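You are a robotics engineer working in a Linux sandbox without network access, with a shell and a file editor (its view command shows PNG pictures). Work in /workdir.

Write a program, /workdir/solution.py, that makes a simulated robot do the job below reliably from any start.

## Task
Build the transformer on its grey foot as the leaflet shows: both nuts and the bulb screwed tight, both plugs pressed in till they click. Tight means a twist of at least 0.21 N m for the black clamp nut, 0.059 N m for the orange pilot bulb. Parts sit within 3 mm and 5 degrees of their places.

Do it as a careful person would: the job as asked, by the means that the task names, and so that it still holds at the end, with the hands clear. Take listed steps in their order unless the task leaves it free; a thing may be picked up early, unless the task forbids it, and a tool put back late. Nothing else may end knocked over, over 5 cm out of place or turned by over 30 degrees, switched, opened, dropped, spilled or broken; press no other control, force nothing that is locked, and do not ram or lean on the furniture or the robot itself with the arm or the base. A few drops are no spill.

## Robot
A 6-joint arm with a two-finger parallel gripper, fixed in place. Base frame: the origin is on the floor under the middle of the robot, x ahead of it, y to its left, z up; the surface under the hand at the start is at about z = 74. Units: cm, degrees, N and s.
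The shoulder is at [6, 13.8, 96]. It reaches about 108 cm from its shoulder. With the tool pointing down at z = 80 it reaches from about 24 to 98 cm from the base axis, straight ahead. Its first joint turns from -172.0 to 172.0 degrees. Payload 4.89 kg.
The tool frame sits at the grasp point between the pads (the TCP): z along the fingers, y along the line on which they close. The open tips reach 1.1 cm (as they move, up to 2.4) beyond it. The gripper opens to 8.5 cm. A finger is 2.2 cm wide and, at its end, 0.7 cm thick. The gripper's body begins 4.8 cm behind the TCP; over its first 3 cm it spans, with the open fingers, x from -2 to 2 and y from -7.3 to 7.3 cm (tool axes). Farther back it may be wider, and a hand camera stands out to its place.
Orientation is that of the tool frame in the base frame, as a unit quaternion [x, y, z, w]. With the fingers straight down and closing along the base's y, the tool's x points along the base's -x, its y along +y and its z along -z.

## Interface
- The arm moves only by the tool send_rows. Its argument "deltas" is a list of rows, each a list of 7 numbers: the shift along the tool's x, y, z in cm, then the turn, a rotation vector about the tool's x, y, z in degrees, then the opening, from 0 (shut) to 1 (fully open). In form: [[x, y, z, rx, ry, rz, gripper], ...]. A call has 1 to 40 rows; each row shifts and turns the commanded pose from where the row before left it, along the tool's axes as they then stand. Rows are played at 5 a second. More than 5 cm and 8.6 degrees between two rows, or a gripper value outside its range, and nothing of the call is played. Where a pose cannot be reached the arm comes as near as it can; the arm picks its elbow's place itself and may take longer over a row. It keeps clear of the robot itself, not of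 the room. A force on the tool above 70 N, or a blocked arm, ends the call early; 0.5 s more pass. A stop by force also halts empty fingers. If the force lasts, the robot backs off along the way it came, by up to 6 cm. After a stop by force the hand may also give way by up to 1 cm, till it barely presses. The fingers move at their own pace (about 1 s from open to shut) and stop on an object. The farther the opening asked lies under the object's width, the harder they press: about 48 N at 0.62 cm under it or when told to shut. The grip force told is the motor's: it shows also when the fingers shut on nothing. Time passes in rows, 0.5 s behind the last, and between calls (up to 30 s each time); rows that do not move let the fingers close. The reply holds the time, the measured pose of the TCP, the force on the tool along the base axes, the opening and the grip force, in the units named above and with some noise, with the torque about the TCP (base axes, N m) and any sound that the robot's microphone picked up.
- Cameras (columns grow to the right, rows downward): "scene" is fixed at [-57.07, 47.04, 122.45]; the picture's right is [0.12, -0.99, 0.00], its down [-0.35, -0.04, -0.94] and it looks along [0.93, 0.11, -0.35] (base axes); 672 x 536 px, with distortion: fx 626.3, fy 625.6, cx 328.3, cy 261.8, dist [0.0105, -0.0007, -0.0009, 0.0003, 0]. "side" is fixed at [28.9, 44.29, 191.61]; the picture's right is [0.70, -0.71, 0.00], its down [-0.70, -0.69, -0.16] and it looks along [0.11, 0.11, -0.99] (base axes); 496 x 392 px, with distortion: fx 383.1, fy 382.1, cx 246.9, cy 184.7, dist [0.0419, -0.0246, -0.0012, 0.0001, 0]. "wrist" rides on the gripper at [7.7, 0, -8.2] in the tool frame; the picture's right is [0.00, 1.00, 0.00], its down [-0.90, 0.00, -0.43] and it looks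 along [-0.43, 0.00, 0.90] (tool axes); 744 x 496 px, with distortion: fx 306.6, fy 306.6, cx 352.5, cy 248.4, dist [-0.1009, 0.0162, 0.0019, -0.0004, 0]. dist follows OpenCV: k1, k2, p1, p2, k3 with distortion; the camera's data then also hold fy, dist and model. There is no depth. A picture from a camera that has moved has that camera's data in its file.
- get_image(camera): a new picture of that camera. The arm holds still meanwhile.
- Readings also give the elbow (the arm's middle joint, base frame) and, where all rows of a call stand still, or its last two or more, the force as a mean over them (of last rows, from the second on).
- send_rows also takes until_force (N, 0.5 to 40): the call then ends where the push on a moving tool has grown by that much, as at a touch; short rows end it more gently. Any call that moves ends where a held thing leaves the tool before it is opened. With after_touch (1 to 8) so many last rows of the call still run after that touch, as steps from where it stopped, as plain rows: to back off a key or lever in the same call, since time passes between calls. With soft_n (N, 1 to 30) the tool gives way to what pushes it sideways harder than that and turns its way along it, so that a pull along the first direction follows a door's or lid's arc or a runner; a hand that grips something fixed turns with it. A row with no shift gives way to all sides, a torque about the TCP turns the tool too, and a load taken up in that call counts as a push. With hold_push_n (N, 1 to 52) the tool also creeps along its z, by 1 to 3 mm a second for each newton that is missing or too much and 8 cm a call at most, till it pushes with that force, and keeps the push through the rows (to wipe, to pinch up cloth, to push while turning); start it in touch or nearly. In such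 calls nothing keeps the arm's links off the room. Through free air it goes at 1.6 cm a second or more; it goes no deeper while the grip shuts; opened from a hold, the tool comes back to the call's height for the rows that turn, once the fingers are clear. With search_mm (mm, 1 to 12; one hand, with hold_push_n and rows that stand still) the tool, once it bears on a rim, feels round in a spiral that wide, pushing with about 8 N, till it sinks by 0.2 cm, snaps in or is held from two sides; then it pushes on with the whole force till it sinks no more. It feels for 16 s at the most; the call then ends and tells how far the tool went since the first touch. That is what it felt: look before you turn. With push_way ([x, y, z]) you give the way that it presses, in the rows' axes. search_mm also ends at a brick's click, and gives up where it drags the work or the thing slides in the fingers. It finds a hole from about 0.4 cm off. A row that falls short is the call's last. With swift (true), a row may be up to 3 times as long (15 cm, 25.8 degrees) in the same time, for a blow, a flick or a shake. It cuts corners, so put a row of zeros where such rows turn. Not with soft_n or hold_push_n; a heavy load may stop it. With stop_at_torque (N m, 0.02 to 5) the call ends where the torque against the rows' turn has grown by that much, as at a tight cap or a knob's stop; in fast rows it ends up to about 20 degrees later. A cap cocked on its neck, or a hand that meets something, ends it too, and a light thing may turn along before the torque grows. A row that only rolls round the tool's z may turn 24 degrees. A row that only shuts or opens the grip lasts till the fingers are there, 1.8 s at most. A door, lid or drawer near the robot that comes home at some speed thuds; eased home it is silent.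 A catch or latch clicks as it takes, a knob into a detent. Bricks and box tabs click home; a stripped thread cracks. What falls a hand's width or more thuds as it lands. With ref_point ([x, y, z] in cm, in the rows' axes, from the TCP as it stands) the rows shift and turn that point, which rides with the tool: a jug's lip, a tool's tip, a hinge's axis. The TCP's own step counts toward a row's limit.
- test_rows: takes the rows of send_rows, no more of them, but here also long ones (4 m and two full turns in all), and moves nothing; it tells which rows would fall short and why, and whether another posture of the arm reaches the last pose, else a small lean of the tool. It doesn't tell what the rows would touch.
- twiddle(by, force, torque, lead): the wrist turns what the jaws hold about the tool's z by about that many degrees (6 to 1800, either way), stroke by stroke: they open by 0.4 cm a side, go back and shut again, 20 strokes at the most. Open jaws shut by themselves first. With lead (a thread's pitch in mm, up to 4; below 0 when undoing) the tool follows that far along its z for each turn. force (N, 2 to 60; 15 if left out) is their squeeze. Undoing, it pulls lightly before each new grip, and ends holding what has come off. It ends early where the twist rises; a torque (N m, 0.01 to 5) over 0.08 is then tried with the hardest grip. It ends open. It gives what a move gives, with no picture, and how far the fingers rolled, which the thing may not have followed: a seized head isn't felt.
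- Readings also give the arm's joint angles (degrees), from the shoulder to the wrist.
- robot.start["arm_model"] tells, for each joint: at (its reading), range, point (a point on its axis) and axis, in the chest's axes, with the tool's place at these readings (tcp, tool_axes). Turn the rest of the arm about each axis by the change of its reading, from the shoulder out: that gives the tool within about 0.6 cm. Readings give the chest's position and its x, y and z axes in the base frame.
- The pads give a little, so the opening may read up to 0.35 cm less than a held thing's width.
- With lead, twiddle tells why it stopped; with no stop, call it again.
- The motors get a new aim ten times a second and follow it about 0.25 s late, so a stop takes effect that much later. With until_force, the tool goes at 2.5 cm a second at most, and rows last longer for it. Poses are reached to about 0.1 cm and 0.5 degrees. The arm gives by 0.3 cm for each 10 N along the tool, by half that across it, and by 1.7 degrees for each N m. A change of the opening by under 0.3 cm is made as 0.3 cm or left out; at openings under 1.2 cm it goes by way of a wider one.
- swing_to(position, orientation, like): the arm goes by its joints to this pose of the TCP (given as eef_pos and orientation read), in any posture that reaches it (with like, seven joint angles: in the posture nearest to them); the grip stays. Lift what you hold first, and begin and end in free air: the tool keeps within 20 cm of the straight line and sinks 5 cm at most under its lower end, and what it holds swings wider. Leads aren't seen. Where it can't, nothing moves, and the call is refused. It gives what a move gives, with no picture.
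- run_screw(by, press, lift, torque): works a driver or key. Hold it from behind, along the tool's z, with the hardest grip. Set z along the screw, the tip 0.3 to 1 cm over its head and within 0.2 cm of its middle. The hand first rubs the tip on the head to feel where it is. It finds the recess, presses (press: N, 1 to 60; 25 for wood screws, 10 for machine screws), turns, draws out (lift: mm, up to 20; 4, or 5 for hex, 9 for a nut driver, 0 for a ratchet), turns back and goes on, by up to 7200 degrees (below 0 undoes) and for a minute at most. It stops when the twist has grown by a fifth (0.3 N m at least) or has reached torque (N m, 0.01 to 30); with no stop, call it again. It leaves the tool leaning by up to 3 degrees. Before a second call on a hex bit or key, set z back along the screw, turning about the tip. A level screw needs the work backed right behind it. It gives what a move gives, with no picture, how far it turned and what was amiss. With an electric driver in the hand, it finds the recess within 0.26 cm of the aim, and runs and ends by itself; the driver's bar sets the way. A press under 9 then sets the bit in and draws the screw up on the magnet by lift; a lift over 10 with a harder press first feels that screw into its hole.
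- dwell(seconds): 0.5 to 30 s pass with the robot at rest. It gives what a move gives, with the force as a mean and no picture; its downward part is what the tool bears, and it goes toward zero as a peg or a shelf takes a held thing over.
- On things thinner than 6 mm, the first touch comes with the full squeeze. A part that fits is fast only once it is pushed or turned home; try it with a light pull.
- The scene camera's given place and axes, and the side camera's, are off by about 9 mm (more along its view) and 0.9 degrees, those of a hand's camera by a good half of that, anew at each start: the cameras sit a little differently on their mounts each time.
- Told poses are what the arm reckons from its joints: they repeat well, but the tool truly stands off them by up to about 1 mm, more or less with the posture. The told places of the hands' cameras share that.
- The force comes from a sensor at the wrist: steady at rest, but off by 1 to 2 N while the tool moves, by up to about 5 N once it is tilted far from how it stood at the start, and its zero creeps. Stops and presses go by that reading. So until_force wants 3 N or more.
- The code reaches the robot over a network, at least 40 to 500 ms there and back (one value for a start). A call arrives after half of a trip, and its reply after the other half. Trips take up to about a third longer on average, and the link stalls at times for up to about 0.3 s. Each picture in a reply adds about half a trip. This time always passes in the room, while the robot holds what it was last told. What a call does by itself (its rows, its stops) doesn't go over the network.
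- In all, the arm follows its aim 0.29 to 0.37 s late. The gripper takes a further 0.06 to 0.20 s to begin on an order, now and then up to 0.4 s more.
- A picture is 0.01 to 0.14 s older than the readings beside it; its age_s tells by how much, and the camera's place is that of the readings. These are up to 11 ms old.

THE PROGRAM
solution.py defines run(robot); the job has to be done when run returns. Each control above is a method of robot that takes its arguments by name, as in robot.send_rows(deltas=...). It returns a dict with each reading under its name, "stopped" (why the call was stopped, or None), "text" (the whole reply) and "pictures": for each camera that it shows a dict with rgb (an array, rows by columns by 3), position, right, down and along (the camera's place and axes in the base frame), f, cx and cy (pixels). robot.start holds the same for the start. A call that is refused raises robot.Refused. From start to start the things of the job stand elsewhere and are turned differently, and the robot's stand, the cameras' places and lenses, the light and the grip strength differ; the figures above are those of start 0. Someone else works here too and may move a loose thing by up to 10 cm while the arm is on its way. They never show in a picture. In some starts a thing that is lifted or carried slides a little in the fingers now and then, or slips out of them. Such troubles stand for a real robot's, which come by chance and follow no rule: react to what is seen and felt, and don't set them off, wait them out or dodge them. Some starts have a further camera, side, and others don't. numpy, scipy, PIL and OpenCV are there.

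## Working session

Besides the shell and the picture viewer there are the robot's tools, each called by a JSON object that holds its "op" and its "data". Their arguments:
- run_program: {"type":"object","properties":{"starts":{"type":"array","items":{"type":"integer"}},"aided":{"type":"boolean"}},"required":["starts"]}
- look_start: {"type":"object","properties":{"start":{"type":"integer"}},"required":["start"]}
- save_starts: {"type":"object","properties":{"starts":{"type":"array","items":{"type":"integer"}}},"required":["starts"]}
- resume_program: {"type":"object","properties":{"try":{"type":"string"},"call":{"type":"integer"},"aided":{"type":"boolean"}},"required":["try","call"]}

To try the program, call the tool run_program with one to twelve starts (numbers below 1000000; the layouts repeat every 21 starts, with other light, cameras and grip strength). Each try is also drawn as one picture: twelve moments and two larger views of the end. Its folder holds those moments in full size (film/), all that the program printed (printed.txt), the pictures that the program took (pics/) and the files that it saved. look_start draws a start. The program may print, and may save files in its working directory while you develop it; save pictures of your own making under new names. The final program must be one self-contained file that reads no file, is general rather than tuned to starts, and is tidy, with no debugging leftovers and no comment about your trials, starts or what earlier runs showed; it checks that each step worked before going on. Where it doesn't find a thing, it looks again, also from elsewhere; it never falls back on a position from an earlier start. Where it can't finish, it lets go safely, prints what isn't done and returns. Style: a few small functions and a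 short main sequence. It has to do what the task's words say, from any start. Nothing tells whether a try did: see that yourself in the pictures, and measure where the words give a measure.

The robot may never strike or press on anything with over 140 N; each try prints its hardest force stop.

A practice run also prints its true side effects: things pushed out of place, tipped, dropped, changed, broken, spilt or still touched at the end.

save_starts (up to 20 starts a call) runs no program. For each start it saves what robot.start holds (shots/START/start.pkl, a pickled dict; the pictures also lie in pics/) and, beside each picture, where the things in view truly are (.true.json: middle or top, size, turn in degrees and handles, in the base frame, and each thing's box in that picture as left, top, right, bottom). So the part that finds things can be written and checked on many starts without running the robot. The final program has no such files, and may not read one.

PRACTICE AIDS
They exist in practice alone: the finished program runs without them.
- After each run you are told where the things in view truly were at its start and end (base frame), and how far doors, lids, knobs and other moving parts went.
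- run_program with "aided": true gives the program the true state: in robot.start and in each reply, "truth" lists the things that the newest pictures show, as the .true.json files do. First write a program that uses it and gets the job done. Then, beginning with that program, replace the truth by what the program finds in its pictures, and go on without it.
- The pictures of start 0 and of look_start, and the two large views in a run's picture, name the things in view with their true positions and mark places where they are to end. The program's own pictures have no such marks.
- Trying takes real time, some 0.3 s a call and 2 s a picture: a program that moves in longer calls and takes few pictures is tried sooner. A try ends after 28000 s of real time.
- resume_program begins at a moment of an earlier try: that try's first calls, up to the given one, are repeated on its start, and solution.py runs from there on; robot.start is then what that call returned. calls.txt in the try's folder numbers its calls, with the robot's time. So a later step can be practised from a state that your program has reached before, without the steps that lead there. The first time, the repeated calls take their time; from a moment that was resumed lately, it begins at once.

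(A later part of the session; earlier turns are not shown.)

```bash
cd /workdir && cat dev/cfg.py && cat src/i_job.py
```

```text
from i_job import *
import i_job
RESUME=('040_start380298',379)
QUICK=False   # nuts are set on but not screwed
PARK_ONLY=True
def job(cell,mark):
    if not cell.parts[0].built or not raised(cell.parts[-1]):
        mark('park')
        persist(cell,park,cell.parts[-1],tries=3)
    for p in cell.parts*(not PARK_ONLY):
        if p.built: continue
        mark(p.name)
        if not persist(cell,set_nut if QUICK and p.name=='nut' else mount,p,tries=6): print('! GAVE UP',p.name); break
def set_nut(cell,p):
    if not sits(cell,p,p.rise):
        place(cell,p,p.base)
        if not sits(cell,p,p.rise): raise Trouble('nut does not sit')
    p.built=True
from h_cell import *

# ---------------------------------------------------------------- the steps of the job

STILL = [[0] * 6]
LOOSE = 0.8     # how much wider than a thing the fingers open to let it go


@dataclass
class Plan:
    grasp: Grasp
    start: np.ndarray
    goal: np.ndarray
    base: Thing             # what the thing is set into; None for the bare bench
    way: list               # to the start


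def choose(cell, thing, target):
    """The best plan that the arm can carry out: straight into the target, or else to where the thing can be gripped anew."""
    obstacles, board = cell.obstacles(thing), cell.boards[1]
    seats = [target.pose @ thing.seat] if target is thing.base else []
    stands = [board.pose @ T for T in thing.stands if not raised(thing)]
    spot = free_spot(obstacles, cell.leaflet.pose, thing.pose[:3, 3], thing.failures)
    for base, choices in ((target, plans(thing, [thing.pose], seats, thing.lean, obstacles)),
                          (board, plans(thing, [thing.pose], stands, MOST_LEAN, obstacles)),
                          (None, detours(thing, spot, seats + stands, obstacles)), (None, fetches(thing, spot, obstacles))):
        for grasp, start, goal in itertools.islice(choices, 10):
            way = cell.way_to(start @ grasp.pose @ shift(z=-APPROACH), grasp.opening)
            if way:
                return Plan(grasp, start, goal, base, way)
    thing.missed = ()
    raise Trouble(f"there is no way to take the {thing.name}")


def aim_ahead(cell, bulb, view, plan):
    """Moves the plan to where the moving bulb will be when the fingers get there; tells whether it holds there."""
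    if not cell.watch(bulb, view, 6) or bulb.pose[:3, 2] @ plan.start[:3, 2] < 0.97:
        return False
    bulb.pose = moved(plan.start, bulb.middle - apply(plan.start, bulb.shape.middle))
    print("take rolling", np.array(gap(plan.start, bulb.pose)), "lean", slant(-(plan.start @ plan.grasp.pose)[:3, 2]).round(), plan.grasp.opening, plan.base and plan.base.name)  # dbg
    return room_for(np.array([bulb.pose @ plan.grasp.pose]), hand_points(plan.grasp.opening), cell.obstacles(bulb))[0] > -0.2


def sight_lean(cell, bulb, views):
    """The bulb may lean in its stand: its foot is in the hole, wherever its glass shows."""
    board = cell.boards[1]
    T, share = best_fit(board.shape, [board.pose], views, (0.3, 0.3, 0.01, 0.05, 0.05, 1), cell.obstacles(board)[1:])
    hole = (T @ bulb.stands[0])[:3, 3]
    print("   lean", bulb.pose[:3, 3] - hole, round(share, 2))  # dbg
    if share > 0.45 and 0.2 < np.linalg.norm(bulb.pose[:3, 3] - hole) < 0.6:
        bulb.pose = pose(hole) @ turn(*np.degrees(np.cross(UP, bulb.pose[:3, 3] - hole)) / GLASS) @ pose(axes=bulb.pose[:3, :3])


def approach(cell, thing, views, plan):
    """Brings the open hand before a thing; tells whether the thing still shows there."""
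    cell.arm.set_fingers(plan.grasp.opening)
    cell.arm.go(*plan.way, rest=2)
    thing.pose, view = plan.start, cell.look()
    if thing.moving:
        return aim_ahead(cell, thing, view, plan)
    share = cell.refit(thing, [*views, view]), cell.refit(thing, [view], np.full(6, 1e-3))
    g = plan.grasp; print("take", thing.name, "shift", np.array(gap(plan.start, thing.pose)), np.array(share), "lean", slant(-(plan.start @ g.pose)[:3, 2]).round(), "grasp", g.pose[:3, 3], g.pose[:3, 1], g.pose[:3, 2], round(g.opening, 1), plan.base and plan.base.name)  # dbg
    if thing.name == "bulb" and raised(thing):
        sight_lean(cell, thing, [*views, view])
    return share[1] > 0.45 * share[0]


def grip(cell, thing, grasp):
    """Grips the thing before the hand."""
    arm, tool = cell.arm, settled(thing) @ grasp.pose
    tool = tool @ turn(y=turn_between(tool, arm.pose)[1])
    thing.missed += (tool[:3, 3],)
    arm.go(tool @ shift(z=-3), rest=2)
    arm.move(tool, until_force=8, rest=2)
    if gap(arm.pose, tool)[0] > 0.3:
        raise Trouble(f"the hand does not get at the {thing.name}")
    off = inv(settled(thing) @ grasp.pose) @ arm.pose
    arm.set_fingers(max(grasp.width - thing.squeeze, 0))
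    if not arm.grips() or abs(arm.width - grasp.width + 0.1) > 0.35:
        raise Trouble(f"the fingers missed the {thing.name}")
    cell.held, cell.felt, thing.missed, thing.moving = thing, np.zeros(3), (), False
    cell.gripped = cell.in_hand = inv(grasp.pose @ shift(off[0, 3], 0, off[2, 3]) @ turn(y=turn_between(np.eye(4), off)[1]))


def caught(cell):
    """Whether a light pull shows that the held thing is fast in its seat. A harder one would pull the rest apart."""
    arm, thing, start = cell.arm, cell.held, cell.arm.pose
    if not thing.rise or gap(start @ cell.in_hand, nominal(thing))[0] > 2:
        return False
    for _ in range(20):
        arm.go(moved(arm.pose, 0.06 * UP), rest=2)
        pull = arm.idle_force - arm.reading["ft_force"][2]
        if pull > 2 or gap(arm.pose, start)[0] > 0.4:
            break
    print("   pull", round(pull, 1), _)  # dbg
    return pull > 2


def lift(cell):
    arm, thing = cell.arm, cell.held
    if not arm.move(moved(arm.pose, UP * (2.5 + thing.entry * raised(thing))), pace=0.3, until_force=16):
        cell.held = None
        raise Trouble(f"the {thing.name} does not come along")


def sight_held(cell, view):
    """Measures how the held thing sits in the fingers; tells whether it seems to have slid."""
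    thing, tool, blockers, slid = cell.held, view.tool, cell.obstacles()[1:], False
    T, share = best_fit(thing.shape, [tool @ cell.gripped], [view], (0.02, 0.02, 0.02, 0.2, 0.3, 0.2), blockers, tool[:3, :3])
    if share < 0.65:
        middle, spread = shift(*apply(cell.gripped, thing.shape.middle)), (0.1, 0.02, 0.1, 0.2, 1.5, 0.2)
        slides = [shift(x, 0, z) @ turn(y=angle) for x in (0, -0.5, 0.5) for z in (0, -0.4, 0.5, 1) for angle in (0, -20, -8, 8, 20)]
        if thing.entry < 1:     # nothing guides it into its seat, and it shows too little to tell more than how far it has sunk
            slides, spread = [shift(z=z) for z in np.arange(0, 1.2, 0.2)], (0.005, 0.02, 0.1, 0.2, 0.05, 0.2)
        wide = best_fit(thing.shape, [tool @ middle @ slide @ inv(middle) @ cell.gripped for slide in slides], [view], spread, blockers, tool[:3, :3])
        print("   slid?", round(share, 2), round(wide[1], 2))  # dbg
        if wide[1] > share + 0.15:
            (T, share), slid = wide, True
            cell.gripped, cell.felt = inv(tool) @ T, np.zeros(3)
    print("   held", (inv(tool) @ T)[:3, 3] + cell.felt - cell.in_hand[:3, 3], turn_between(np.eye(4), inv(tool) @ T @ inv(cell.in_hand)), round(share, 2))  # dbg
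    if share < 0.35 or not cell.arm.grips():
        raise Trouble(f"the {thing.name} has slipped in the fingers")
    cell.in_hand = moved(inv(tool) @ T, cell.felt)
    return slid


def feel_held(cell, rim):
    """One view hardly tells how far along the line of sight the held thing is; a touch on the rim beside its seat does."""
    arm, thing = cell.arm, cell.held
    tools = np.array([rim @ shift(y=-0.6), rim @ shift(y=0.6)])
    tool = tools[room_for(tools, hand_points(round(arm.width, 1)), cell.obstacles()).argmax()]
    arm.go(moved(tool, 1.3 * UP), pace=0.3, rest=2)
    if arm.move(moved(tool, -UP), pace=0.025, until_force=4, rest=0) or not arm.grips():
        raise Trouble(f"the {thing.name} does not touch where it should")
    sight, up = unit(apply(cell.in_hand, thing.shape.middle) - MOUNT[:3, 3]), arm.pose[2, :3]
    way = 16 * (sight @ up) * sight + up
    step = way / (way @ up) * (tool[2, 3] - arm.pose[2, 3])
    print("   felt", step)  # dbg
    cell.felt, cell.in_hand = cell.felt + step, moved(cell.in_hand, step)
    arm.go(moved(arm.pose, 0.8 * UP), pace=0.3, rest=0)


def sight_base(cell, base, view):
    """Measures where the thing under the held one stands: a board slides easily, and a coil turns a little round its leg."""
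    blockers, spread = cell.obstacles(base)[1:] + [(cell.held.shape, view.tool @ cell.in_hand)], (0.02, 0.02, 0.01, 0.05, 0.05, 0.5)
    B, share = best_fit(base.shape, [base.pose], [view], spread, blockers)
    if share < 0.6:
        if base in cell.boards:
            wide = best_fit(base.shape, around(base.pose, 1), [view], (1, 1, 0.01, 0.05, 0.05, 2), blockers, reaches=(14, 9, 6, 4, 3, 2, 1.5))
        else:
            wide = best_fit(base.shape, [base.pose @ turn(z=angle) for angle in (0, -2, 2, -4, 4)], [view], spread, blockers)
        B, share = wide if wide[1] > share + 0.1 else (B, share)
    print("      base", B[:3, 3] - base.pose[:3, 3], turn_between(base.pose, B), round(share, 2))  # dbg
    base.pose = B


def push_down(arm, rows, force=12, **options):
    arm.play(rows, hold_push_n=force, push_way=(-arm.pose[2, :3]).tolist(), **options)


def insert(cell, thing, plan):
    """Sets the held thing into its seat or stand, feeling for the opening where it meets a rim."""
    arm, base = cell.arm, plan.base
    on_base, rise = inv(base.pose) @ plan.goal, thing.rise * (base is thing.base)

    def tool(height):
        return moved(base.pose @ on_base, height * UP) @ inv(cell.in_hand)

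    def height():
        return (arm.pose @ cell.in_hand)[2, 3] - (base.pose @ on_base)[2, 3] - rise

    cell.travel(tool(thing.entry + 2))
    for attempt in range(3):
        for above in (0.8, 0.4):
            view = cell.look()
            slid = sight_held(cell, view)
            if base is not cell.foot:       # the foot is known better than one view tells
                sight_base(cell, base, view)
            if room_for(np.array([tool(rise), tool(thing.entry)]), hand_points(plan.grasp.width + LOOSE), cell.obstacles()).min() < -0.6:
                raise Trouble(f"the {thing.name} sits awry in the fingers")
            if slid and thing.entry > 1 or thing.name == "bulb" and above > 0.5:
                feel_held(cell, tool(thing.entry))
            arm.go(tool(thing.entry + above), pace=0.3, rest=2)
        if arm.move(tool(rise - 0.7), pace=0.05, until_force=7, rest=0) or not arm.grips():
            raise Trouble(f"the {thing.name} does not meet the {base.name}")
        print("down to", height().round(2))  # dbg
        if height() > 0.2 and thing.entry > 1:
            push_down(arm, STILL * 3, search_mm=3 + attempt)
            print("searched to", height().round(2))  # dbg
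        if 0.25 < height() < thing.entry - rise - 0.2:
            tip = apply(inv(arm.pose), apply(base.pose @ on_base, (0, 0, 0)) + UP * (height() + rise + thing.shape.corners[:, 2].min()))
            push_down(arm, [[0, 0, 0, 0, way, 0] for way in [1] * 4 + [-1] * 8 + [1] * 4], ref_point=tip.tolist())
            print("rocked to", height().round(2))  # dbg
        if -0.4 - rise < height() < 0.3 or thing.torque and caught(cell):
            return
        arm.go(moved(arm.pose, UP * (thing.entry + 2 + attempt - rise - height())), pace=0.2, rest=2)
    raise Trouble(f"the {thing.name} does not go in")


def let_go(cell, opening):
    arm = cell.arm
    if cell.held:
        cell.held.pose, cell.held = arm.pose @ cell.in_hand, None
    arm.set_fingers(opening)
    arm.move(arm.pose @ shift(z=-APPROACH), pace=0.4, rest=2)


def put_down(cell, goal):
    """Lays the held thing on the bench, where it first comes to rest between the loosened fingers."""
    arm, tool, width = cell.arm, goal @ inv(cell.in_hand), cell.arm.width
    cell.travel(moved(tool, 2.5 * UP))
    arm.move(moved(tool, -UP), pace=0.08, until_force=5, rest=0)
    arm.set_fingers(width + 0.3)
    arm.call("dwell", seconds=4)
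    let_go(cell, width + LOOSE)


def place(cell, thing, target):
    """Brings a loose part into its seat or stand, gripping it anew on the way where it has to."""
    doubted = np.eye(4)
    for _ in range(8):
        views = cell.locate(thing)
        plan = choose(cell, thing, target)
        if not approach(cell, thing, views, plan) and gap(doubted, plan.start)[0] > 0.5:
            doubted = plan.start
            continue
        grip(cell, thing, plan.grasp)
        if caught(cell):
            return let_go(cell, plan.grasp.width + LOOSE)
        lift(cell)
        if plan.base:
            insert(cell, thing, plan)
            let_go(cell, plan.grasp.width + LOOSE)
        else:
            put_down(cell, plan.goal)
        if plan.base is target:
            return
    raise Trouble(f"the {thing.name} can't be gripped so that it goes in")


def stand_over(cell, thing, tips, opening, rolls=(0, 90, 180, 270)):
    """Brings the upright hand over a thing's axis; gives the tool's pose with the finger tips at that height on it."""
    arm, top = cell.arm, apply(thing.pose, (0, 0, tips)) + UP * (1.1 + 0.94 * finger_drop(opening))
    tools = np.array([pose(top) @ turn(z=bearing(thing.pose[:3, 0]) + roll) @ turn(y=180) for roll in rolls])
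    tools = tools[np.argsort(np.abs(joints_for(tools)[:, 5]) / 180 - room_for(tools, hand_points(opening), cell.obstacles(thing)).clip(-9, 0.5) * 4)]
    arm.set_fingers(opening)
    cell.travel(tools[0] @ shift(z=-4))
    cell.look()
    arm.go(tools[0] @ shift(z=-2), rest=2)
    return tools[0]


def press(cell, plug):
    """Presses a plug with the shut finger tips, ever harder, till it clicks. The arm's give turns depth into force."""
    arm, tool = cell.arm, stand_over(cell, plug, plug.shape.corners[:, 2].max(), 0)
    arm.move(tool @ shift(z=0.5), pace=0.1, until_force=5, rest=0)
    touch = arm.pose
    for depth in (1.5, 1.9, 2.3):
        arm.move(touch @ shift(z=depth), touch, pace=0.04)
        if "snap" in str(arm.reading.get("heard")):
            break
    arm.go(touch @ shift(z=-APPROACH), pace=0.4, rest=2)


def tighten(arm, thing, width):
    """Turns on in small steps until the wrist measures well over the twist asked for; gives the twist."""
    arm.set_fingers(arm.width)
    zero, twist = arm.reading["torque"][2], 0
    arm.set_fingers(max(width - 1.5 * thing.squeeze, 0))
    for _ in range(24):
        if twist > 1.35 * thing.torque + 0.015 or not arm.play([[0, 0, 0, 0, 0, 1.5], *STILL]):
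            break
        twist = max(twist, arm.reading["torque"][2] - zero)
    print("   twist", round(twist, 3), _)  # dbg
    return twist


def screw(cell, thing):
    """Turns a nut or the bulb down until it is tight."""
    arm, width = cell.arm, thing.grips[0][2]
    arm.go(stand_over(cell, thing, thing.pinch, width + 1.2), until_force=8, rest=2)
    for _ in range(6):
        if arm.call("twiddle", by=1080, force=20, torque=1.35 * thing.torque, lead=1.2)["stopped"]:
            break
    twist = tighten(arm, thing, width)
    let_go(cell, width + 1.2)
    if twist < 1.2 * thing.torque:
        raise Trouble(f"the {thing.name} did not come tight")


def nominal(thing):
    """Where a part belongs on the foot."""
    return nominal(thing.base) @ thing.seat if thing.base else thing.pose


def astray(thing):
    return thing.middle - apply(nominal(thing), thing.shape.middle)


def sits(cell, thing, rise):
    """Whether two views show the thing in its seat, at most so much above it."""
    if thing.pose is None or np.linalg.norm(astray(thing)) > 2:
        return False
    seat, views = nominal(thing), [cell.look()]
    views.append(cell.look_at(apply(seat, thing.shape.middle), 17 + thing.shape.radius, views, thing))
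    guesses, fits = [thing.pose, *(moved(thing.pose, height * UP - astray(thing)) for height in {0, thing.rise})], []
    for thing.pose in guesses:
        fits.append((cell.refit(thing, views, (0.2, 0.2, 0.2, 2, 2, 3)), thing.pose))
    print("   fits", [round(f[0], 2) for f in fits])  # dbg
    share, thing.pose = max(fits, key=lambda found: found[0])
    thing.pose = min((thing.pose @ twin for twin in thing.twins), key=lambda T: gap(T, seat)[1])
    off, angle = astray(thing), slant(thing.pose[:3, 2]) / 2 if thing.torque else gap(thing.pose, seat)[1]
    print("sits", thing.name, off @ seat[:3, :3], turn_between(seat, thing.pose), round(share, 2))  # dbg
    least = 0.7 if thing.rise and not thing.torque else 0.58      # a plug that lies across its socket matches in part
    return share > least and np.hypot(*off[:2]) < thing.play + 0.02 * thing.failures and off[2] < rise + 0.22 and angle < 4.3 + 4 * rise


def straighten(cell, thing):
    """Shuts the fingers on a part just where it belongs. That shifts it there, along with a coil that has play round its leg."""
    (middle, closing, width), link = thing.grips[0], thing
    while link.base.base:
        link.pose, link = nominal(link), link.base
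    tool = stand_over(cell, thing, middle[2] - 0.2, width + 1.4, (90, 270) if closing[0] else (0, 180))
    cell.arm.go(tool, until_force=8, rest=2)
    cell.arm.set_fingers(width - 0.3)
    let_go(cell, width + LOOSE)


def mount(cell, thing):
    """One step of the leaflet."""
    if not sits(cell, thing, thing.rise):
        place(cell, thing, thing.base)
        if not sits(cell, thing, thing.rise):
            raise Trouble(f"the {thing.name} does not sit in its place")
    if thing.rise:
        (screw if thing.torque else press)(cell, thing)
        if not sits(cell, thing, 0):
            raise Trouble(f"the {thing.name} is not home")
    if (thing.stands or thing.entry < 1) and abs(astray(thing) @ thing.pose[:3, :3] @ thing.grips[0][1]) > 0.15:
        straighten(cell, thing)
        if not sits(cell, thing, 0):
            raise Trouble(f"the {thing.name} is not home")
    thing.built = True


def draw_back(cell, rise):
    """Lifts the hand out of a tight place, and then on to where it has more room."""
    arm = cell.arm
    arm.move(moved(arm.pose, rise * UP), pace=0.2, until_force=25)
    inward = bearing(SHOULDER - arm.pose[:3, 3])
    tools = np.array([moved(arm.pose, up * UP + pull * heading(inward + way))
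                      for up in (0, 4) for pull in (0, 4) for way in (0, -60, 60)])
    arm.move(tools[room_for(tools, cell.points(), cell.obstacles()).argmax()], pace=0.2, until_force=10)


def set_aside(cell):
    """Lays the held thing on a bare place, however it sits in the fingers."""
    arm, thing, obstacles = cell.arm, cell.held, cell.obstacles()
    draw_back(cell, thing.entry + 2)
    grasp, spot = Grasp(inv(cell.in_hand), round(arm.width, 1), 0, 0), free_spot(obstacles, cell.leaflet.pose, arm.pose[:3, 3])
    places = np.array([resting(thing, up, spot, yaw) @ twin for up in thing.rests for yaw in range(0, 360, 30) for twin in thing.twins])
    for _, i in holds(grasp, places, MOST_LEAN):
        if room_for(places[[i]] @ grasp.pose, hand_points(grasp.width), obstacles)[0] > 0:
            return put_down(cell, places[i])
    tool = pose(spot + 12 * UP) @ turn(z=bearing(spot - SHOULDER)) @ turn(y=180)
    put_down(cell, moved(tool, UP * (BENCH - lowest(tool[None], cell.points())[0])) @ cell.in_hand)


def recover(cell):
    """Empties the hand and draws it back after a step has failed."""
    arm, thing = cell.arm, cell.held
    if thing and arm.grips():
        try:
            return set_aside(cell)
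        except Trouble:
            arm.move(moved(arm.pose, UP * (BENCH - arm.pose[2, 3])), pace=0.1, until_force=6, rest=0)
    if thing and not arm.grips():
        cell.held, thing.pose = None, resting(thing, thing.rests[0], np.r_[arm.pose[:2, 3], BENCH], 0)
    let_go(cell, min(arm.width + 1.2 * arm.grips(), OPEN))
    draw_back(cell, 1)


def reach_out(cell, bulb):
    """The leaning tool pose, as little stretched as may be, that has the bulb's glass between the finger tips."""
    corner, tip = apply(bulb.pose, GLASS * UP) - 0.72 * UP, shift(1.1, 0, -1.1 - 0.94 * finger_drop(1.8))
    tools = np.array([pose(corner) @ turn(z=bearing(corner - SHOULDER) + way) @ turn(y=-lean) @ turn(x=180) @ tip
                      for way in range(-30, 31, 10) for lean in range(40, 61, 5)])
    lack = sum(room_for(tools @ shift(z=-back), hand_points(width), cell.obstacles(bulb)).clip(max=0)
               for back, width in ((0, 1.8), (0, 6), (APPROACH, 6)))
    print("   reach", np.hypot(*(corner - SHOULDER)[:2]).round(1), corner, lack.max().round(2), divmod(int(np.argmax(50 * lack + joints_for(tools @ shift(z=-3))[:, 2])), 5))  # dbg
    return tools[np.argmax(50 * lack + joints_for(tools @ shift(z=-3))[:, 2])]


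def snatch(cell, bulb, views):
    """Takes up the bulb at once if it is rolling at the end of the arm's reach. It turns to fit the fingers."""
    arm, (clues, known) = cell.arm, cell.clues(views, bulb)
    bearings = bearing(cell.leaflet.pose[:3, 3] - SHOULDER) + np.arange(-60, 60, 0.4)
    rim = np.array([[r * heading(b) + (*SHOULDER[:2], BENCH) for b in bearings] for r in np.arange(96, 110, 0.7)])
    merit, bulb.pose = find(bulb, clues, rim, known, 3)
    print("far bulb", round(merit, 2), bulb.pose is not None and bulb.middle)  # dbg
    if merit < 0.22 or np.hypot(*(bulb.middle - SHOULDER)[:2]) < 97:
        bulb.pose = None
        return
    for _ in range(3):
        arm.opening = 6
        cell.travel(moved(reach_out(cell, bulb) @ shift(z=-APPROACH), 6 * UP))
        if not cell.watch(bulb, cell.look(), 5, least=0.5):
            break
        tool = reach_out(cell, bulb)
        arm.go(tool @ shift(z=-2.5))
        arm.move(tool, until_force=8)
        arm.set_fingers(1.8 - bulb.squeeze)
        if arm.grips():
            axis = np.cross(tool[:3, 1], np.cross(bulb.pose[:3, 2], tool[:3, 1]))
            cell.held, bulb.moving = bulb, False
            cell.gripped = cell.in_hand = inv(tool) @ resting(bulb, X, bulb.middle - bulb.shape.half[0] * UP, bearing(-axis))
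            return lift(cell)
    arm.opening, bulb.pose = OPEN, None


def look_round(cell):
    """Finds all things, and meanwhile keeps hold of a bulb that was about to roll away."""
    views = cell.find_furniture()
    try:
        snatch(cell, cell.parts[-1], views)
        cell.measure_furniture(views)
    except Trouble as trouble:
        print(f"! Trouble: {trouble}.")
        recover(cell)
        cell.arm.set_fingers(OPEN)
        cell.measure_furniture(views)
    cell.survey(views)
    if cell.held:
        recover(cell)


def park(cell, bulb):
    """Stands the bulb in its stand, where it can't roll away."""
    if not raised(bulb):
        place(cell, bulb, cell.boards[1])
    cell.locate(bulb)
    if not raised(bulb):
        raise Trouble("the bulb is not in its stand")


def persist(cell, step, thing, tries=6):
    """Tries a step until it has worked; after a failure it looks at what may have changed. Tells whether it has."""
    for thing.failures in range(tries):
        try:
            if thing.failures:
                cell.follow(cell.foot)
                if thing.stands:
                    cell.follow(cell.boards[1])
            if thing.failures in (2, 4):
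                cell.survey()
            step(cell, thing)
            return True
        except Trouble as trouble:
            print(f"! Trouble: {trouble}.")
            recover(cell)
    return False


def run(robot):
    cell = Cell(robot)
    home = cell.arm.pose
    try:
        look_round(cell)
        persist(cell, park, cell.parts[-1], tries=3)
        all(persist(cell, mount, thing) for thing in cell.parts)
        with suppress(Trouble):
            cell.travel(home)
    except Exception as error:
        print(f"Stopped: {error}.")
        with suppress(Trouble):
            recover(cell)
    missing = [part.name for part in cell.parts if not part.built]
    print(f"Not mounted: {', '.join(missing)}." if missing else "The transformer is built.")
```

```bash
cd /workdir && cat src/h_cell.py src/g_find.py
```

```text
from g_find import *

# ---------------------------------------------------------------- moving and looking

CLEAREST = ["blue coil", "red coil", "plug", "bulb", "saddle", "nut", "bar", "holder", "core", "yoke"]


def covers(base, point):
    """Whether a point lies over the foot or a board."""
    return (np.abs(apply(inv(base.pose), point)[:2]) < base.shape.half[:2]).all()


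def patch(spot, reach, step=0.5):
    """A grid on the bench around a spot."""
    return plane(pose((*spot[:2], BENCH)), *[np.arange(-reach, reach, step)] * 2)


def lies_on(things, skin):
    """Whether points on a part's skin touch some of the things without lying inside them."""
    distances = np.min([t.shape.distance(apply(inv(t.pose), skin)) for t in things], axis=0)
    return distances.min() < 0.5 and np.mean(distances < -0.3) < 0.1


def raised(thing):
    """Whether a thing is held up by a seat or a stand."""
    return thing.pose is not None and (apply(thing.pose, thing.shape.corners)[:, 2].min() > BENCH + 1.6
                                       or bool(thing.stands) and slant(thing.pose[:3, 2]) < 17)


class Cell:
    """The robot and what it knows of the things around it."""

    def __init__(self, robot):
        self.arm = Arm(robot)
        self.foot, self.parts = make_kit()
        self.leaflet, self.boards = Thing("leaflet", ROOM), make_boards()
        self.fix = np.eye(4)        # how the hand's camera is off its told place
        self.held = None
        self.gripped = self.in_hand = None      # its pose in the tool's axes: as it looks in pictures, and as it is taken to be
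        self.felt = np.zeros(3)                 # what a touch has added to that

    def things(self, *skip):
        return [t for t in (self.foot, *self.parts, *self.boards) if t.pose is not None and t not in (self.held, *skip)]

    def obstacles(self, *skip):
        """Shapes with their poses, the room's first."""
        return [(t.shape, t.pose) for t in (self.leaflet, *self.things(*skip)) if t.pose is not None]

    def points(self, opening=None):
        """The points that ride with the tool."""
        hand = hand_points(round(self.arm.width if opening is None else opening, 1))
        return np.vstack([hand, load_points(self.held, inv(self.in_hand))]) if self.held else hand

    def way_to(self, goal, opening=None):
        tallest = max([2 * p.shape.half[2] for p in self.parts if not p.built and p is not self.held], default=0)
        return route(self.arm.pose, goal, self.points(opening), self.obstacles(), BENCH + 1.5 + tallest)

    def travel(self, goal):
        way = self.way_to(goal)
        if way is None:
            raise Trouble("no free way")
        self.arm.go(*way, rest=2)

    def look(self):
        picture = self.arm.picture()
        return View(picture, self.arm.pose, self.arm.width, self.fix)

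    def look_at(self, point, distance, earlier=(), target=None):
        """Takes a picture of a point, from another side than the earlier views."""
        point = np.r_[point[:2], max(point[2], BENCH + 0.5)]
        for farther, blockers in (*((farther, self.obstacles(target)) for farther in (0, 7, 16)), (7, ())):
            tools = viewpoints(point, distance + farther, self.arm.pose, earlier)
            for tool in tools[room_for(tools, self.points(), self.obstacles()) > 1.5][:25]:
                way = not hidden(point + UP, tool, blockers) and self.way_to(tool)
                if way:
                    self.arm.go(*way, rest=2)
                    return self.look()
        raise Trouble("no place to look from")

    def ground(self):
        return plane(self.leaflet.pose, range(-50, 60, 2), range(-54, 6, 2)).reshape(-1, 3)

    def clues(self, views, *skip):
        """What the views show besides the known things."""
        known = self.obstacles(*skip, *self.boards)
        return [Clues(view, self.ground(), known) for view in views], known

    def spot_furniture(self, views, ahead):
        """Places the boards, the leaflet behind them and the foot between them."""
        ground = np.array([apply(ahead, r * heading(b)) for r in range(45, 76, 2) for b in range(-45, 46, 2)])
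        known = []

        def spot(thing, grid, least):
            merit, T = find(thing, [Clues(view, ground, known) for view in views], grid, known)
            if merit < least:
                raise Trouble(f"the {thing.name} is not to be seen")
            known.append((thing.shape, T))
            return pose((*T[:2, 3], BENCH)) @ turn(z=bearing(T[:3, 0]))

        planks = [spot(board, plane(ahead, range(25, 110), range(-70, 70)), 0.25) for board in self.boards]
        left, right = sorted(planks, key=lambda T: -(inv(ahead) @ T)[1, 3])
        yaw = bearing(right[:3, 3] - left[:3, 3])
        between = pose((left[:3, 3] + right[:3, 3]) / 2) @ turn(z=yaw)
        for board, T in zip(self.boards, (left, right)):
            board.pose = T @ turn(z=180 * (T[:3, 0] @ between[:3, 0] < 0))
        self.leaflet.pose = find_leaflet([Clues(view, ground, ()) for view in views], between @ shift(y=27), 1)
        known.append((Body([PROP]), self.leaflet.pose))
        self.foot.pose = spot(self.foot, plane(between, range(-25, 26), range(-25, 20)), 0.2)

    def find_furniture(self):
        """Finds the leaflet, the foot and the boards roughly; gives the views."""
        ahead = pose((*SHOULDER[:2], BENCH)) @ turn(z=work_bearing(self.arm.robot.start["pictures"]["scene"]))
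        views = []
        for sides in ((28, 0, -28), (-45, -14, 14, 45)):
            for side in sides:
                self.travel(ahead @ turn(z=side) @ shift(52, 0, 30) @ turn(y=160))
                views.append(self.look())
            try:
                self.spot_furniture(views, ahead)
                return views
            except Trouble:
                if len(views) > 3:
                    raise

    def measure_furniture(self, views):
        """Measures them closely; the foot also shows how the camera sits on the hand. Adds to the views."""
        close = []
        for distances in ((30, 30, 30, 22, 22), (36, 26, 26)):
            for distance in distances:
                close.append(self.look_at(self.foot.pose[:3, 3] + 4 * UP, distance, close[-3:], self.foot))
            self.foot.pose, share, fix = calibrate(self.foot, self.clues(close, self.foot)[0])
            self.fix = self.fix @ fix
            for view in views:
                view.pose = view.pose @ fix
            if share > 0.55:
                break
        else:
            raise Trouble("the views of the foot do not agree")
        views += close
        for step in (1, 0.25):
            self.leaflet.pose = find_leaflet([Clues(view, self.ground(), ()) for view in views], self.leaflet.pose, step)
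        for board in self.boards:
            board.pose = best_fit(board.shape, around(board.pose, 1.5), views, (2, 2, 0.03, 0.1, 0.1, 3),
                                  self.obstacles(board)[1:], reaches=(8, 5, 3, 2))[0]

    def seek(self, thing, views, grid, count):
        """Looks for a loose part beside the known things, or else on top of what is built; gives how sure it is, and the pose."""
        clues, known = self.clues(views, thing)
        found = find(thing, clues, grid, known, count)
        if found[0] < 0.3:
            built = [t for t in self.things(thing) if t.built]
            clues = self.clues(views, thing, *(t for t in built if t.shape is not thing.shape))[0]
            for ledge in LEDGES:
                merit, T = find(thing, clues, patch(self.foot.middle, 12) + ledge * UP, known, count)
                print("   ledge", thing.name, ledge, round(merit, 2), T is not None and (apply(inv(self.foot.pose) @ T, thing.shape.middle), lies_on(built, apply(T, thing.shape.skin))))  # dbg
                if merit > max(found[0], 0.6) and lies_on(built, apply(T, thing.shape.skin)):
                    found = merit, T
        return found

    def survey(self, views=()):
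        """Looks over the whole bench for the loose parts."""
        views, wanted = list(views), [p for p in self.parts if not (p.built or p is self.held or raised(p))]
        for x, y in ((-15, -45), (-45, -45), (-42, -15), (-15, -15), (15, -15), (42, -15), (45, -45), (15, -45)):
            try:
                views.append(self.look_at(apply(self.leaflet.pose, (x, y, 9)), 27, target=self.foot))
            except Trouble as trouble:
                print(f"No view of one place: {trouble}.")
        grid = plane(self.leaflet.pose, np.arange(-62, 63, 0.7), np.arange(-58, 10, 0.7))
        for thing in wanted:
            thing.pose = None
        for thing in sorted(wanted, key=lambda t: CLEAREST.index(t.name)):
            merit, T = self.seek(thing, views, grid, 4)
            thing.pose = T if merit > 0.25 else None

    def close_ups(self, thing, farther=0, earlier=()):
        views = list(earlier)
        for _ in range(2):
            views.append(self.look_at(thing.middle, 17 + thing.shape.radius + farther, views, thing))
        return views[-2:]

    def refit(self, thing, views, spread=(0.3, 0.3, 0.3, 5, 5, 5)):
        """Corrects a thing's pose a little; gives the share of its edges that show there."""
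        if thing.name == "bulb" and slant(thing.pose[:3, 2]) < 17:      # little but its glass shows, which tells no tilt
            x, y, z = apply(thing.pose, GLASS * UP) - GLASS * UP
            parked = z < BENCH + 1.5
            thing.pose = shift(x, y, BENCH + thing.stands[0][2, 3] if parked else z) @ turn(z=bearing(thing.pose[:3, 0]))
            spread = np.minimum(spread, (1, 1, 0.001 if parked else 1, 0.01, 0.01, 0.01))
        thing.pose, share, _ = fit(thing.shape, thing.pose, views, spread, self.obstacles(thing)[1:], (4, 3, 2, 1.5))
        return share

    def glimpse(self, bulb, view, least=0.25):
        """The pose of the bulb by one view alone, taken to lie flat on a board or on the bench; None if it does not show so."""
        clues, known = self.clues([view], bulb)
        merit, T = find(bulb, clues, patch(bulb.middle, 8), known, 1)
        print("   glimpse", round(merit, 2))  # dbg
        if merit < least or slant(T[:3, 2]) < 45:
            return None
        sight, radius = apply(T, bulb.shape.middle) - view.eye, bulb.shape.half[0]
        high, low = (view.eye + sight * (BENCH + floor + radius - view.eye[2]) / sight[2] - radius * UP for floor in (0.9, 0))
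        T = resting(bulb, X, high if any(covers(board, high) for board in self.boards) else low, bearing(-T[:3, 2]))
        return fit(bulb.shape, T, [view], (0.3, 0.3, 0.01, 0.01, 0.01, 5), self.obstacles(bulb)[1:])[0]

    def watch(self, bulb, view, lead, least=0.25):
        """Tells by a second view from the same place whether the bulb moves; if so, takes it to be where it is so many seconds on."""
        since, first = self.arm.reading["clock"], self.glimpse(bulb, view, least)
        if first is not None:
            seconds = self.arm.call("dwell", seconds=3)["clock"] - since
            second = self.glimpse(bulb, self.look())
        way = np.zeros(3) if first is None or second is None else (second - first)[:3] @ (*bulb.shape.middle, 1) * (1, 1, 0)
        print("watch", first is not None and (round(seconds, 1), apply(first, bulb.shape.middle)), way)  # dbg
        bulb.moving = np.linalg.norm(way) > 0.15
        if bulb.moving:
            bulb.pose = moved(second, way * lead / seconds)
        return bulb.moving

    def locate(self, thing):
        """Finds a loose part anew from two sides, close up, and again if it has moved; gives the views."""
        misses, vain = 0, []
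        for _ in range(8):
            if thing.pose is None or misses == 3:
                self.survey()
            if thing.pose is None:      # on the transformer only close views tell it from the shadows
                thing.pose = resting(thing, thing.rests[0], self.foot.pose[:3, 3], 0)
            spot, views = thing.middle, self.close_ups(thing, 9 * (misses == 1), vain[-4:])
            if raised(thing) and self.refit(thing, views) > 0.6:
                return views
            merit, T = self.seek(thing, views, patch(spot, 16), 2)
            print("locate", thing.name, round(merit, 2), T is not None and apply(T, thing.shape.middle) - spot)  # dbg
            if merit < 0.3:
                misses, vain, thing.pose = misses + 1, vain + views, resting(thing, thing.rests[0], np.r_[spot[:2], BENCH], 0)
                continue
            thing.pose, sunk = T, apply(T, thing.shape.corners)[:, 2].min() < BENCH - 0.35
            if thing.name == "bulb" and self.watch(thing, views[-1], 20):
                return views
            if not sunk and np.linalg.norm(thing.middle - spot) < 3:
                self.refit(thing, views)
                return views
        thing.pose = None
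        raise Trouble(f"the {thing.name} is not to be found")

    def follow(self, base):
        """Checks whether the foot or the board with the stands has been moved, with all that it carries."""
        before, views = base.pose, []
        for _ in range(4):
            views.append(self.look_at(base.middle, 28, views, base))
        riders = {part: inv(before) @ part.pose for part in (base, *self.parts) if part is base or raised(part) and covers(base, part.middle)}

        def put(T):
            for thing, seat in riders.items():
                thing.pose = T @ seat

        def fitted(T):
            put(T)
            return fit(base.shape, T, views, (0.5, 0.5, 0.02, 0.02, 0.02, 2), self.obstacles(base)[1:])[:2]

        T, share = fitted(before)
        print("follow", base.name, round(share, 2), np.array(gap(before, T)))  # dbg
        if share < 0.55:
            clues, known = self.clues(views, *riders)
            rough = find(base, clues, patch(base.middle, 14, 1), known, yaws=bearing(before[:3, 0]) + np.array([-50, 50]))[1]
            starts = [before] if rough is None else [before, pose((*rough[:2, 3], before[2, 3])) @ turn(z=bearing(rough[:3, 0]))]
            T, share = max((fitted(guess) for start in starts for guess in around(start, 0.8)), key=lambda found: found[1])
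            print("follow wide", round(share, 2), np.array(gap(before, T)))  # dbg
        put(T if share > 0.45 and np.dot(gap(before, T), (1, 0.1)) > 0.2 else before)
from f_world import *

# ---------------------------------------------------------------- finding things in pictures

# Brightness, warmth and purple tint, all as logarithms against the bench: (middle, spread).
COLOURS = {"bench": ((-0.05, 0, 0), (0.27, 0.045, 0.016)), "wood": ((-0.1, 0.57, -0.04), (0.3, 0.09, 0.022)),
           "grey": ((-0.6, -0.09, -0.02), (0.35, 0.05, 0.022)), "iron": ((-0.3, 0.02, 0.022), (0.4, 0.08, 0.015)),
           "black": ((-1.2, 0.04, 0.01), (0.35, 0.1, 0.035)), "white": ((0.35, 0.09, 0.003), (0.3, 0.05, 0.016)),
           "steel": ((0.1, 0.06, 0.016), (0.3, 0.06, 0.015)), "brass": ((-0.15, 1.0, -0.23), (0.4, 0.25, 0.08)),
           "blue": ((-0.55, -0.85, 0.1), (0.4, 0.22, 0.06)), "red": ((-0.85, 1.05, 0.45), (0.35, 0.2, 0.09)),
           "copper": ((-0.75, 1.2, 0.03), (0.35, 0.25, 0.06)), "yellow": ((0, 1.45, -0.47), (0.4, 0.25, 0.11)),
           "orange": ((-0.1, 1.3, -0.08), (0.3, 0.25, 0.09))}
SIDES = np.array([heading(137.508 * i) * np.sqrt(1 - z * z) + z * UP for i, z in enumerate(np.linspace(-0.99, 0.99, 110))])


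def density(tones, colour):
    middle, spread = np.float32(COLOURS[colour])
    return (1 + (((tones - middle) / spread) ** 2).sum(-1) / 6) ** -4 / spread.prod()


class Clues:
    """The colours and edges in a view, less what the hand and the known things cover."""

    def __init__(self, view, ground, known):
        self.view, self.open = view, view.valid.copy()
        for body, T in (view.hand, *known):
            for hull in body.hulls:
                view.paint(self.open, apply(T, hull.points[hull.vertices]))
        self.open = cv2.erode(self.open, np.ones((5, 5)))
        at = view.pixels(ground)[None]
        logs = np.log(sample(view.rgb, at)[sample(self.open, at, cv2.INTER_NEAREST) > 0] + 8.0).reshape(-1, 3)
        self.mix = np.float32([[0, 1, 0.5], [1, 0, -1], [0, -1, 0.5]])
        tones = np.vstack([logs @ self.mix, [(4.8, -0.07, -0.01)] * 5])
        self.bench = np.float32([np.median(tones[:, 0]), *np.median(tones[np.abs(tones[:, 1] + 0.07) < 0.2, 1:], axis=0)])

    def maps(self, colours, box):
        """Within a box of the picture: the edges as doubled angles, and the likeness (-1 to 1) to each colour."""
        view, shown = self.view, np.float32(self.open[box][..., None])
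        tones = np.log(cv2.GaussianBlur(view.rgb[box] + np.float32(8), (0, 0), 0.9)) @ self.mix - self.bench
        ground = sum(density(tones, c) for c in ("bench", "wood") if c not in colours) + 0.6
        likeness = np.stack([2 / (1 + ground / density(tones, c)) - 1 for c in colours], -1)
        dx, dy = view.dx[box], view.dy[box]
        edges = np.stack([(dx * dx - dy * dy).sum(2), (2 * dx * dy).sum(2)], -1)
        return edges / (np.linalg.norm(edges, axis=2, keepdims=True) + 0.05) * shown, likeness * shown


@lru_cache(None)
def aspects(shape, count=48):
    """For each side of a shape: even samples of the edges and of the skin that show, and how much there is of each."""
    def even(chosen, weights):
        return chosen[np.searchsorted(np.cumsum(weights), (np.arange(count) + 0.5) / count * weights.sum())], weights.sum()

    rows = []
    for side in SIDES:
        eye = shape.middle + side * (25 + shape.radius)
        edge, skin = shape.outline(eye), shape.face(eye)
        skin = skin if len(skin) else np.arange(1)
        rows.append((*even(edge, np.linalg.norm(np.cross(shape.along[edge], side), axis=1)),
                     *even(skin, np.maximum(shape.normal[skin] @ side, 0.01))))
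    edge, length, skin, area = map(np.array, zip(*rows))
    return edge, length / length.mean(), skin, area / area.mean()


class Judge:
    """Rates many poses of a shape at once, all near one spot."""

    def __init__(self, shape, clues, spot, reach):
        self.shape, self.pivot, self.patches = shape, shape.skin.mean(0), []
        colours, self.channel = np.unique(shape.colour, return_inverse=True)
        around = spot + (shape.radius + reach) * SIDES
        shown = {c: sample(c.open, c.view.pixels(spot + shape.radius * 0.6 * SIDES)[None]).mean() for c in clues}
        clues = sorted((c for c in clues if shown[c] > 0.3), key=lambda c: np.linalg.norm(c.view.eye - spot) / shown[c])[:5]
        self.witnesses = sum(shown[c] for c in clues) + 0.2
        for clue in clues:
            at = np.clip(clue.view.pixels(around), 0, clue.open.shape[::-1]).astype(int)
            corner, end = at.min(0), at.max(0)
            self.patches.append((clue.view, corner, clue.maps(list(colours), np.s_[corner[1]:end[1], corner[0]:end[0]]),
                                 clue.view.f / np.linalg.norm(clue.view.eye - spot)))

    def focus(self, blur):
        """Blurs the maps by so many cm."""
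        self.blurred = []
        for view, corner, maps, scale in self.patches:
            width = max(blur * scale, 0.8)
            step = max(width / 1.5, 1)
            small = (cv2.resize(m, None, fx=1 / step, fy=1 / step, interpolation=cv2.INTER_AREA) for m in maps)
            edges, likeness = (cv2.GaussianBlur(m, (0, 0), width / step) for m in small)
            self.blurred.append((view, corner, step, edges * np.float32(np.hypot(1, width / 1.5) ** 0.8), likeness))

    def rate(self, places, axes):
        """The pivot stands at the places, turned to the axes."""
        shape, (edge, length, skin, area), total = self.shape, aspects(self.shape), 0
        for view, corner, step, edges, likeness in self.blurred:
            side = (np.einsum("nij,ni->nj", axes, view.eye - places) @ SIDES.T).argmax(1)
            turned, offset = np.float32(axes.transpose(0, 2, 1) @ view.pose[:3, :3]), np.float32((places - view.eye) @ view.pose[:3, :3])

            def seen(points):
                points = np.float32(points - self.pivot) @ turned + offset[:, None]
                flat = points[..., :2] / np.maximum(points[..., 2:], 1)
                return flat, (flat * view.f + np.float32(view.centre - corner + 0.5)) / step - 0.5

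            flat, at = seen(shape.edge[edge[side]])
            along = np.float32(shape.along)[edge[side]] @ turned
            u, v = (along[..., i] - flat[..., i] * along[..., 2] for i in (0, 1))
            found = sample(edges, at)
            total += length[side] * ((found[..., 0] * (v * v - u * u) - found[..., 1] * 2 * u * v) / (u * u + v * v + 1e-6)).mean(1)
            found = sample(likeness, seen(shape.skin[skin[side]])[1]).reshape(*at.shape[:2], -1)
            total += 0.7 * area[side] * np.take_along_axis(found, self.channel[skin[side]][..., None], 2).mean((1, 2))
        return total / self.witnesses


def improve(judge, places, axes, blurs, loose, floor, brood=24):
    """Lets each pose climb by random steps while the maps come into focus; gives them with their ratings, best first."""
    count, sway = len(places), (1, 1, 0.7 * loose, 0.8 * loose, 0.8 * loose, 1)
    for blur in blurs:
        judge.focus(blur)
        for _ in range(4):
            steps = CHANCE.normal(size=(count, brood, 6)) * sway * blur * np.linspace(0, 1.2, brood)[:, None]
            steps = (steps * (CHANCE.random(steps.shape) < 0.6)).reshape(-1, 6)
            turns = Rotation.from_rotvec(steps[:, 3:] * 2 / judge.shape.radius).as_matrix()
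            places, axes = places.repeat(brood, 0) + steps[:, :3], turns @ axes.repeat(brood, 0)
            low = places[:, 2] + (axes[:, 2] @ (judge.shape.corners[::2] - judge.pivot).T).min(1) - floor
            ratings = judge.rate(places, axes) - 0.1 * np.maximum(-low - 0.1, low - 1.9).clip(0) + 0.1 * axes[:, 2, 2].clip(-1, 0)
            best = ratings.reshape(count, brood).argmax(1) + brood * np.arange(count)
            places, axes, ratings = places[best], axes[best], ratings[best]
    order = np.argsort(-ratings)
    return places[order], axes[order], ratings[order]


def search(thing, clues, spot, yaws, thorough, floor=BENCH, count=2500):
    """The rating and the pose of the best match for a thing near a spot, on or a little over the floor, within a range of yaws."""
    shape, loose = thing.shape, bool(thing.grips)
    reach, coarse = 0.5 + 0.4 * shape.radius, 0.12 + 0.09 * shape.radius
    judge = Judge(shape, clues, spot, 2 * reach)
    if not judge.patches:
        return -1, None
    lying = np.array([resting(thing, up, np.zeros(3), 0) for up in thing.rests[:1] * 2 + thing.rests])
    lying = lying[CHANCE.integers(len(lying), size=count)]
    tilts = CHANCE.normal(size=(count, 3)) * (20, 20, 0) * CHANCE.random((count, 1)) * loose
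    axes = (Rotation.from_rotvec(tilts, True) * Rotation.from_rotvec(CHANCE.uniform(*yaws, (count, 1)) * UP, True)).as_matrix() @ lying[:, :3, :3]
    places = spot + CHANCE.normal(size=(count, 3)) * reach / 2
    places[:, 2] = floor + 0.9 * CHANCE.random(count) * loose - (axes[:, 2] @ (shape.corners - judge.pivot).T).min(1)
    judge.focus(coarse)
    best = np.argsort(-judge.rate(places, axes))[:30]
    if thing.pose is not None and np.linalg.norm(apply(thing.pose, judge.pivot) - spot) < 2 * reach:
        places[best[-1]], axes[best[-1]] = apply(thing.pose, judge.pivot), thing.pose[:3, :3]
    blurs = np.geomspace(coarse, 0.06 + 0.02 * shape.radius, 4)
    places, axes, ratings = improve(judge, places[best], axes[best], blurs, loose, floor)
    if thorough:
        others = Rotation.create_group("O" if loose else "C4" if np.ptp(yaws) > 180 else "C1").as_matrix()
        places, axes, ratings = improve(judge, np.vstack([places[:6], [places[0]] * len(others)]),
                                        np.vstack([axes[:6], axes[0] @ others]), blurs[[1, 1, 2, 3, 3]], loose, floor)
    return ratings[0], pose(places[0], axes[0]) @ pose(-judge.pivot)


def likely_spots(thing, clues, grid, count):
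    """The places on a grid where most of the views show a thing's colours."""
    shape = thing.shape
    colour = max(set(shape.colour), key=lambda c: np.sum(shape.colour == c) * (c != "copper"))
    places = grid + UP * (0.45 + apply(resting(thing, thing.rests[0], np.zeros(3), 0), shape.skin)[:, 2].mean())
    votes, voters = 0, 0.7
    for clue in clues:
        at, shown = clue.view.pixels(places), clue.open[::2, ::2]
        likeness = clue.maps([colour], np.s_[::2, ::2])[1][..., 0]
        votes, voters = votes + sample(likeness + shown, at / 2), voters + sample(shown, at / 2)
    size = shape.radius / np.linalg.norm(grid[0, 0] - grid[0, 1])
    votes = ndimage.gaussian_filter(votes / voters, size / 4)
    peaks = (votes == ndimage.maximum_filter(votes, int(size) + 2)) & (votes > 0.3 * votes.max())
    return places[peaks][np.argsort(-votes[peaks])[:count]]


def find(thing, clues, grid, blockers, count=4, yaws=(0, 360)):
    """Looks for a thing on a level grid of places. Gives how sure it is (about 1 at best) and the pose."""
    spread = (0.5, 0.5, 0.5, 10, 10, 10) if thing.grips else (2, 2, 0.2, 0.3, 0.3, 5)

    def trial(spot, thorough):
        rating, T = search(thing, clues, spot, yaws, thorough, grid[0, 0, 2])
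        if rating <= 0:
            return 0, None, spot
        T, share, _ = fit(thing.shape, T, [clue.view for clue in clues], spread, blockers, (3, 2, 2, 1.5)[not thorough:])
        return min(rating, 1.5) * share, T, spot

    spots = [*likely_spots(thing, clues, grid, count)]
    if thing.pose is not None and all(np.linalg.norm(spot - thing.middle) > 0.4 * thing.shape.radius + 0.5 for spot in spots):
        spots.append(thing.middle)
    trials = sorted((trial(spot, False) for spot in spots), key=lambda t: -t[0])
    trials += [trial(spot, True) for merit, _, spot in trials[:2] if merit > 0.6 * trials[0][0]]
    return max(trials, key=lambda t: t[0], default=(0, None))[:2]


def find_leaflet(clues, guess, step):
    """Where the leaflet stands, within 12 steps of the guess: its lower rim is brighter than what lies around it."""
    slope = unit(PROP[1] - PROP[0])
    rim = [(PROP[0] + x * X, slope) for x in np.linspace(1, 41, 12)]
    rim += [(PROP[i] + h * slope, inward) for i, inward in ((0, X), (3, -X)) for h in np.linspace(1, 14, 8)]
    pairs = np.array([point + side * (0.3 + 0.6 * step) * inward for point, inward in rim for side in (1, -1)])
    poses = np.array([guess @ shift(x * step, y * step) @ turn(z=angle * step)
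                      for x, y, angle in itertools.product(range(-12, 13), range(-12, 13), range(-8, 9, 2))])
    places, votes, voters = pairs @ poses[:, :3, :3].transpose(0, 2, 1) + poses[:, None, :3, 3], 0, 0
    for clue in clues:
        at, blank = clue.view.pixels(places), cv2.morphologyEx(cv2.blur(clue.view.rgb[..., 2], (3, 3)), cv2.MORPH_CLOSE, np.ones((15, 15)))
        shown, bright = sample(clue.open, at), np.log(sample(blank, at) + 8.0)
        shown = shown[:, ::2] * shown[:, 1::2]
        votes, voters = votes + (np.clip((bright[:, ::2] - bright[:, 1::2]) / 0.3, -1, 1) * shown).sum(1), voters + shown.sum(1)
    shares = votes / (voters + 10)
    if shares.max() < 0.4:
        raise Trouble("the leaflet is not to be seen")
    return poses[shares.argmax()]


def calibrate(foot, clues):
    """Tells from views of the foot how the camera is off its told place. Gives the foot's pose, the edge share and that."""
    shape, views, seen = foot.shape, [clue.view for clue in clues], []
    for clue in clues:
        T = search(foot, [clue], apply(foot.pose, shape.middle), bearing(foot.pose[:3, 0]) + np.array([-10, 10]), True)[1]
        T, share, _ = fit(shape, foot.pose if T is None else T, [clue.view], (1, 1, 1, 2, 2, 3), (), (7, 5, 3, 2))
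        seen.append((share ** 2, clue.view.pixels(apply(T, shape.corners[::8]))))

    def misses(x):
        corners = apply(foot.pose @ shift(*x[6:8]) @ turn(z=x[8]), shape.corners[::8])
        return np.ravel([weight * (view.pixels(apply(view.pose @ inv(view.pose @ nudge(x[:6])), corners)) - at)
                         for view, (weight, at) in zip(views, seen)])

    x = least_squares(lambda x: np.r_[misses(x), x], np.zeros(9), loss="soft_l1").x
    for view in views:
        view.pose = view.pose @ nudge(x[:6])
    T, share, fix = fit(shape, foot.pose @ shift(*x[6:8]) @ turn(z=x[8]), views, (1, 1, 0.08, 0.05, 0.05, 3), (), (4, 3, 2, 1.5, 1.5),
                        slack=(0.5, 0.5, 0.8, 1, 1, 1))
    return T, share, nudge(x[:6]) @ fix


def work_bearing(picture):
    """In which direction from the shoulder the scene camera shows the wooden boards."""
    view = View(picture, np.eye(4), OPEN)
    bearings = np.arange(-100, 140, 2)
    at = view.pixels(np.array([[r * heading(b) + (*SHOULDER[:2], BENCH) for b in bearings] for r in range(36, 100, 2)]))
    red, green, blue = (sample(view.rgb, at) + 1.0).transpose(2, 0, 1)
    wood = (red > 1.35 * blue) & (green > 1.15 * blue) & (sample(view.valid, at) > 0)
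    if not wood.any():
        raise Trouble("the boards are not to be seen")
    return np.percentile(bearings[wood.nonzero()[1]], [3, 97]).mean()
```

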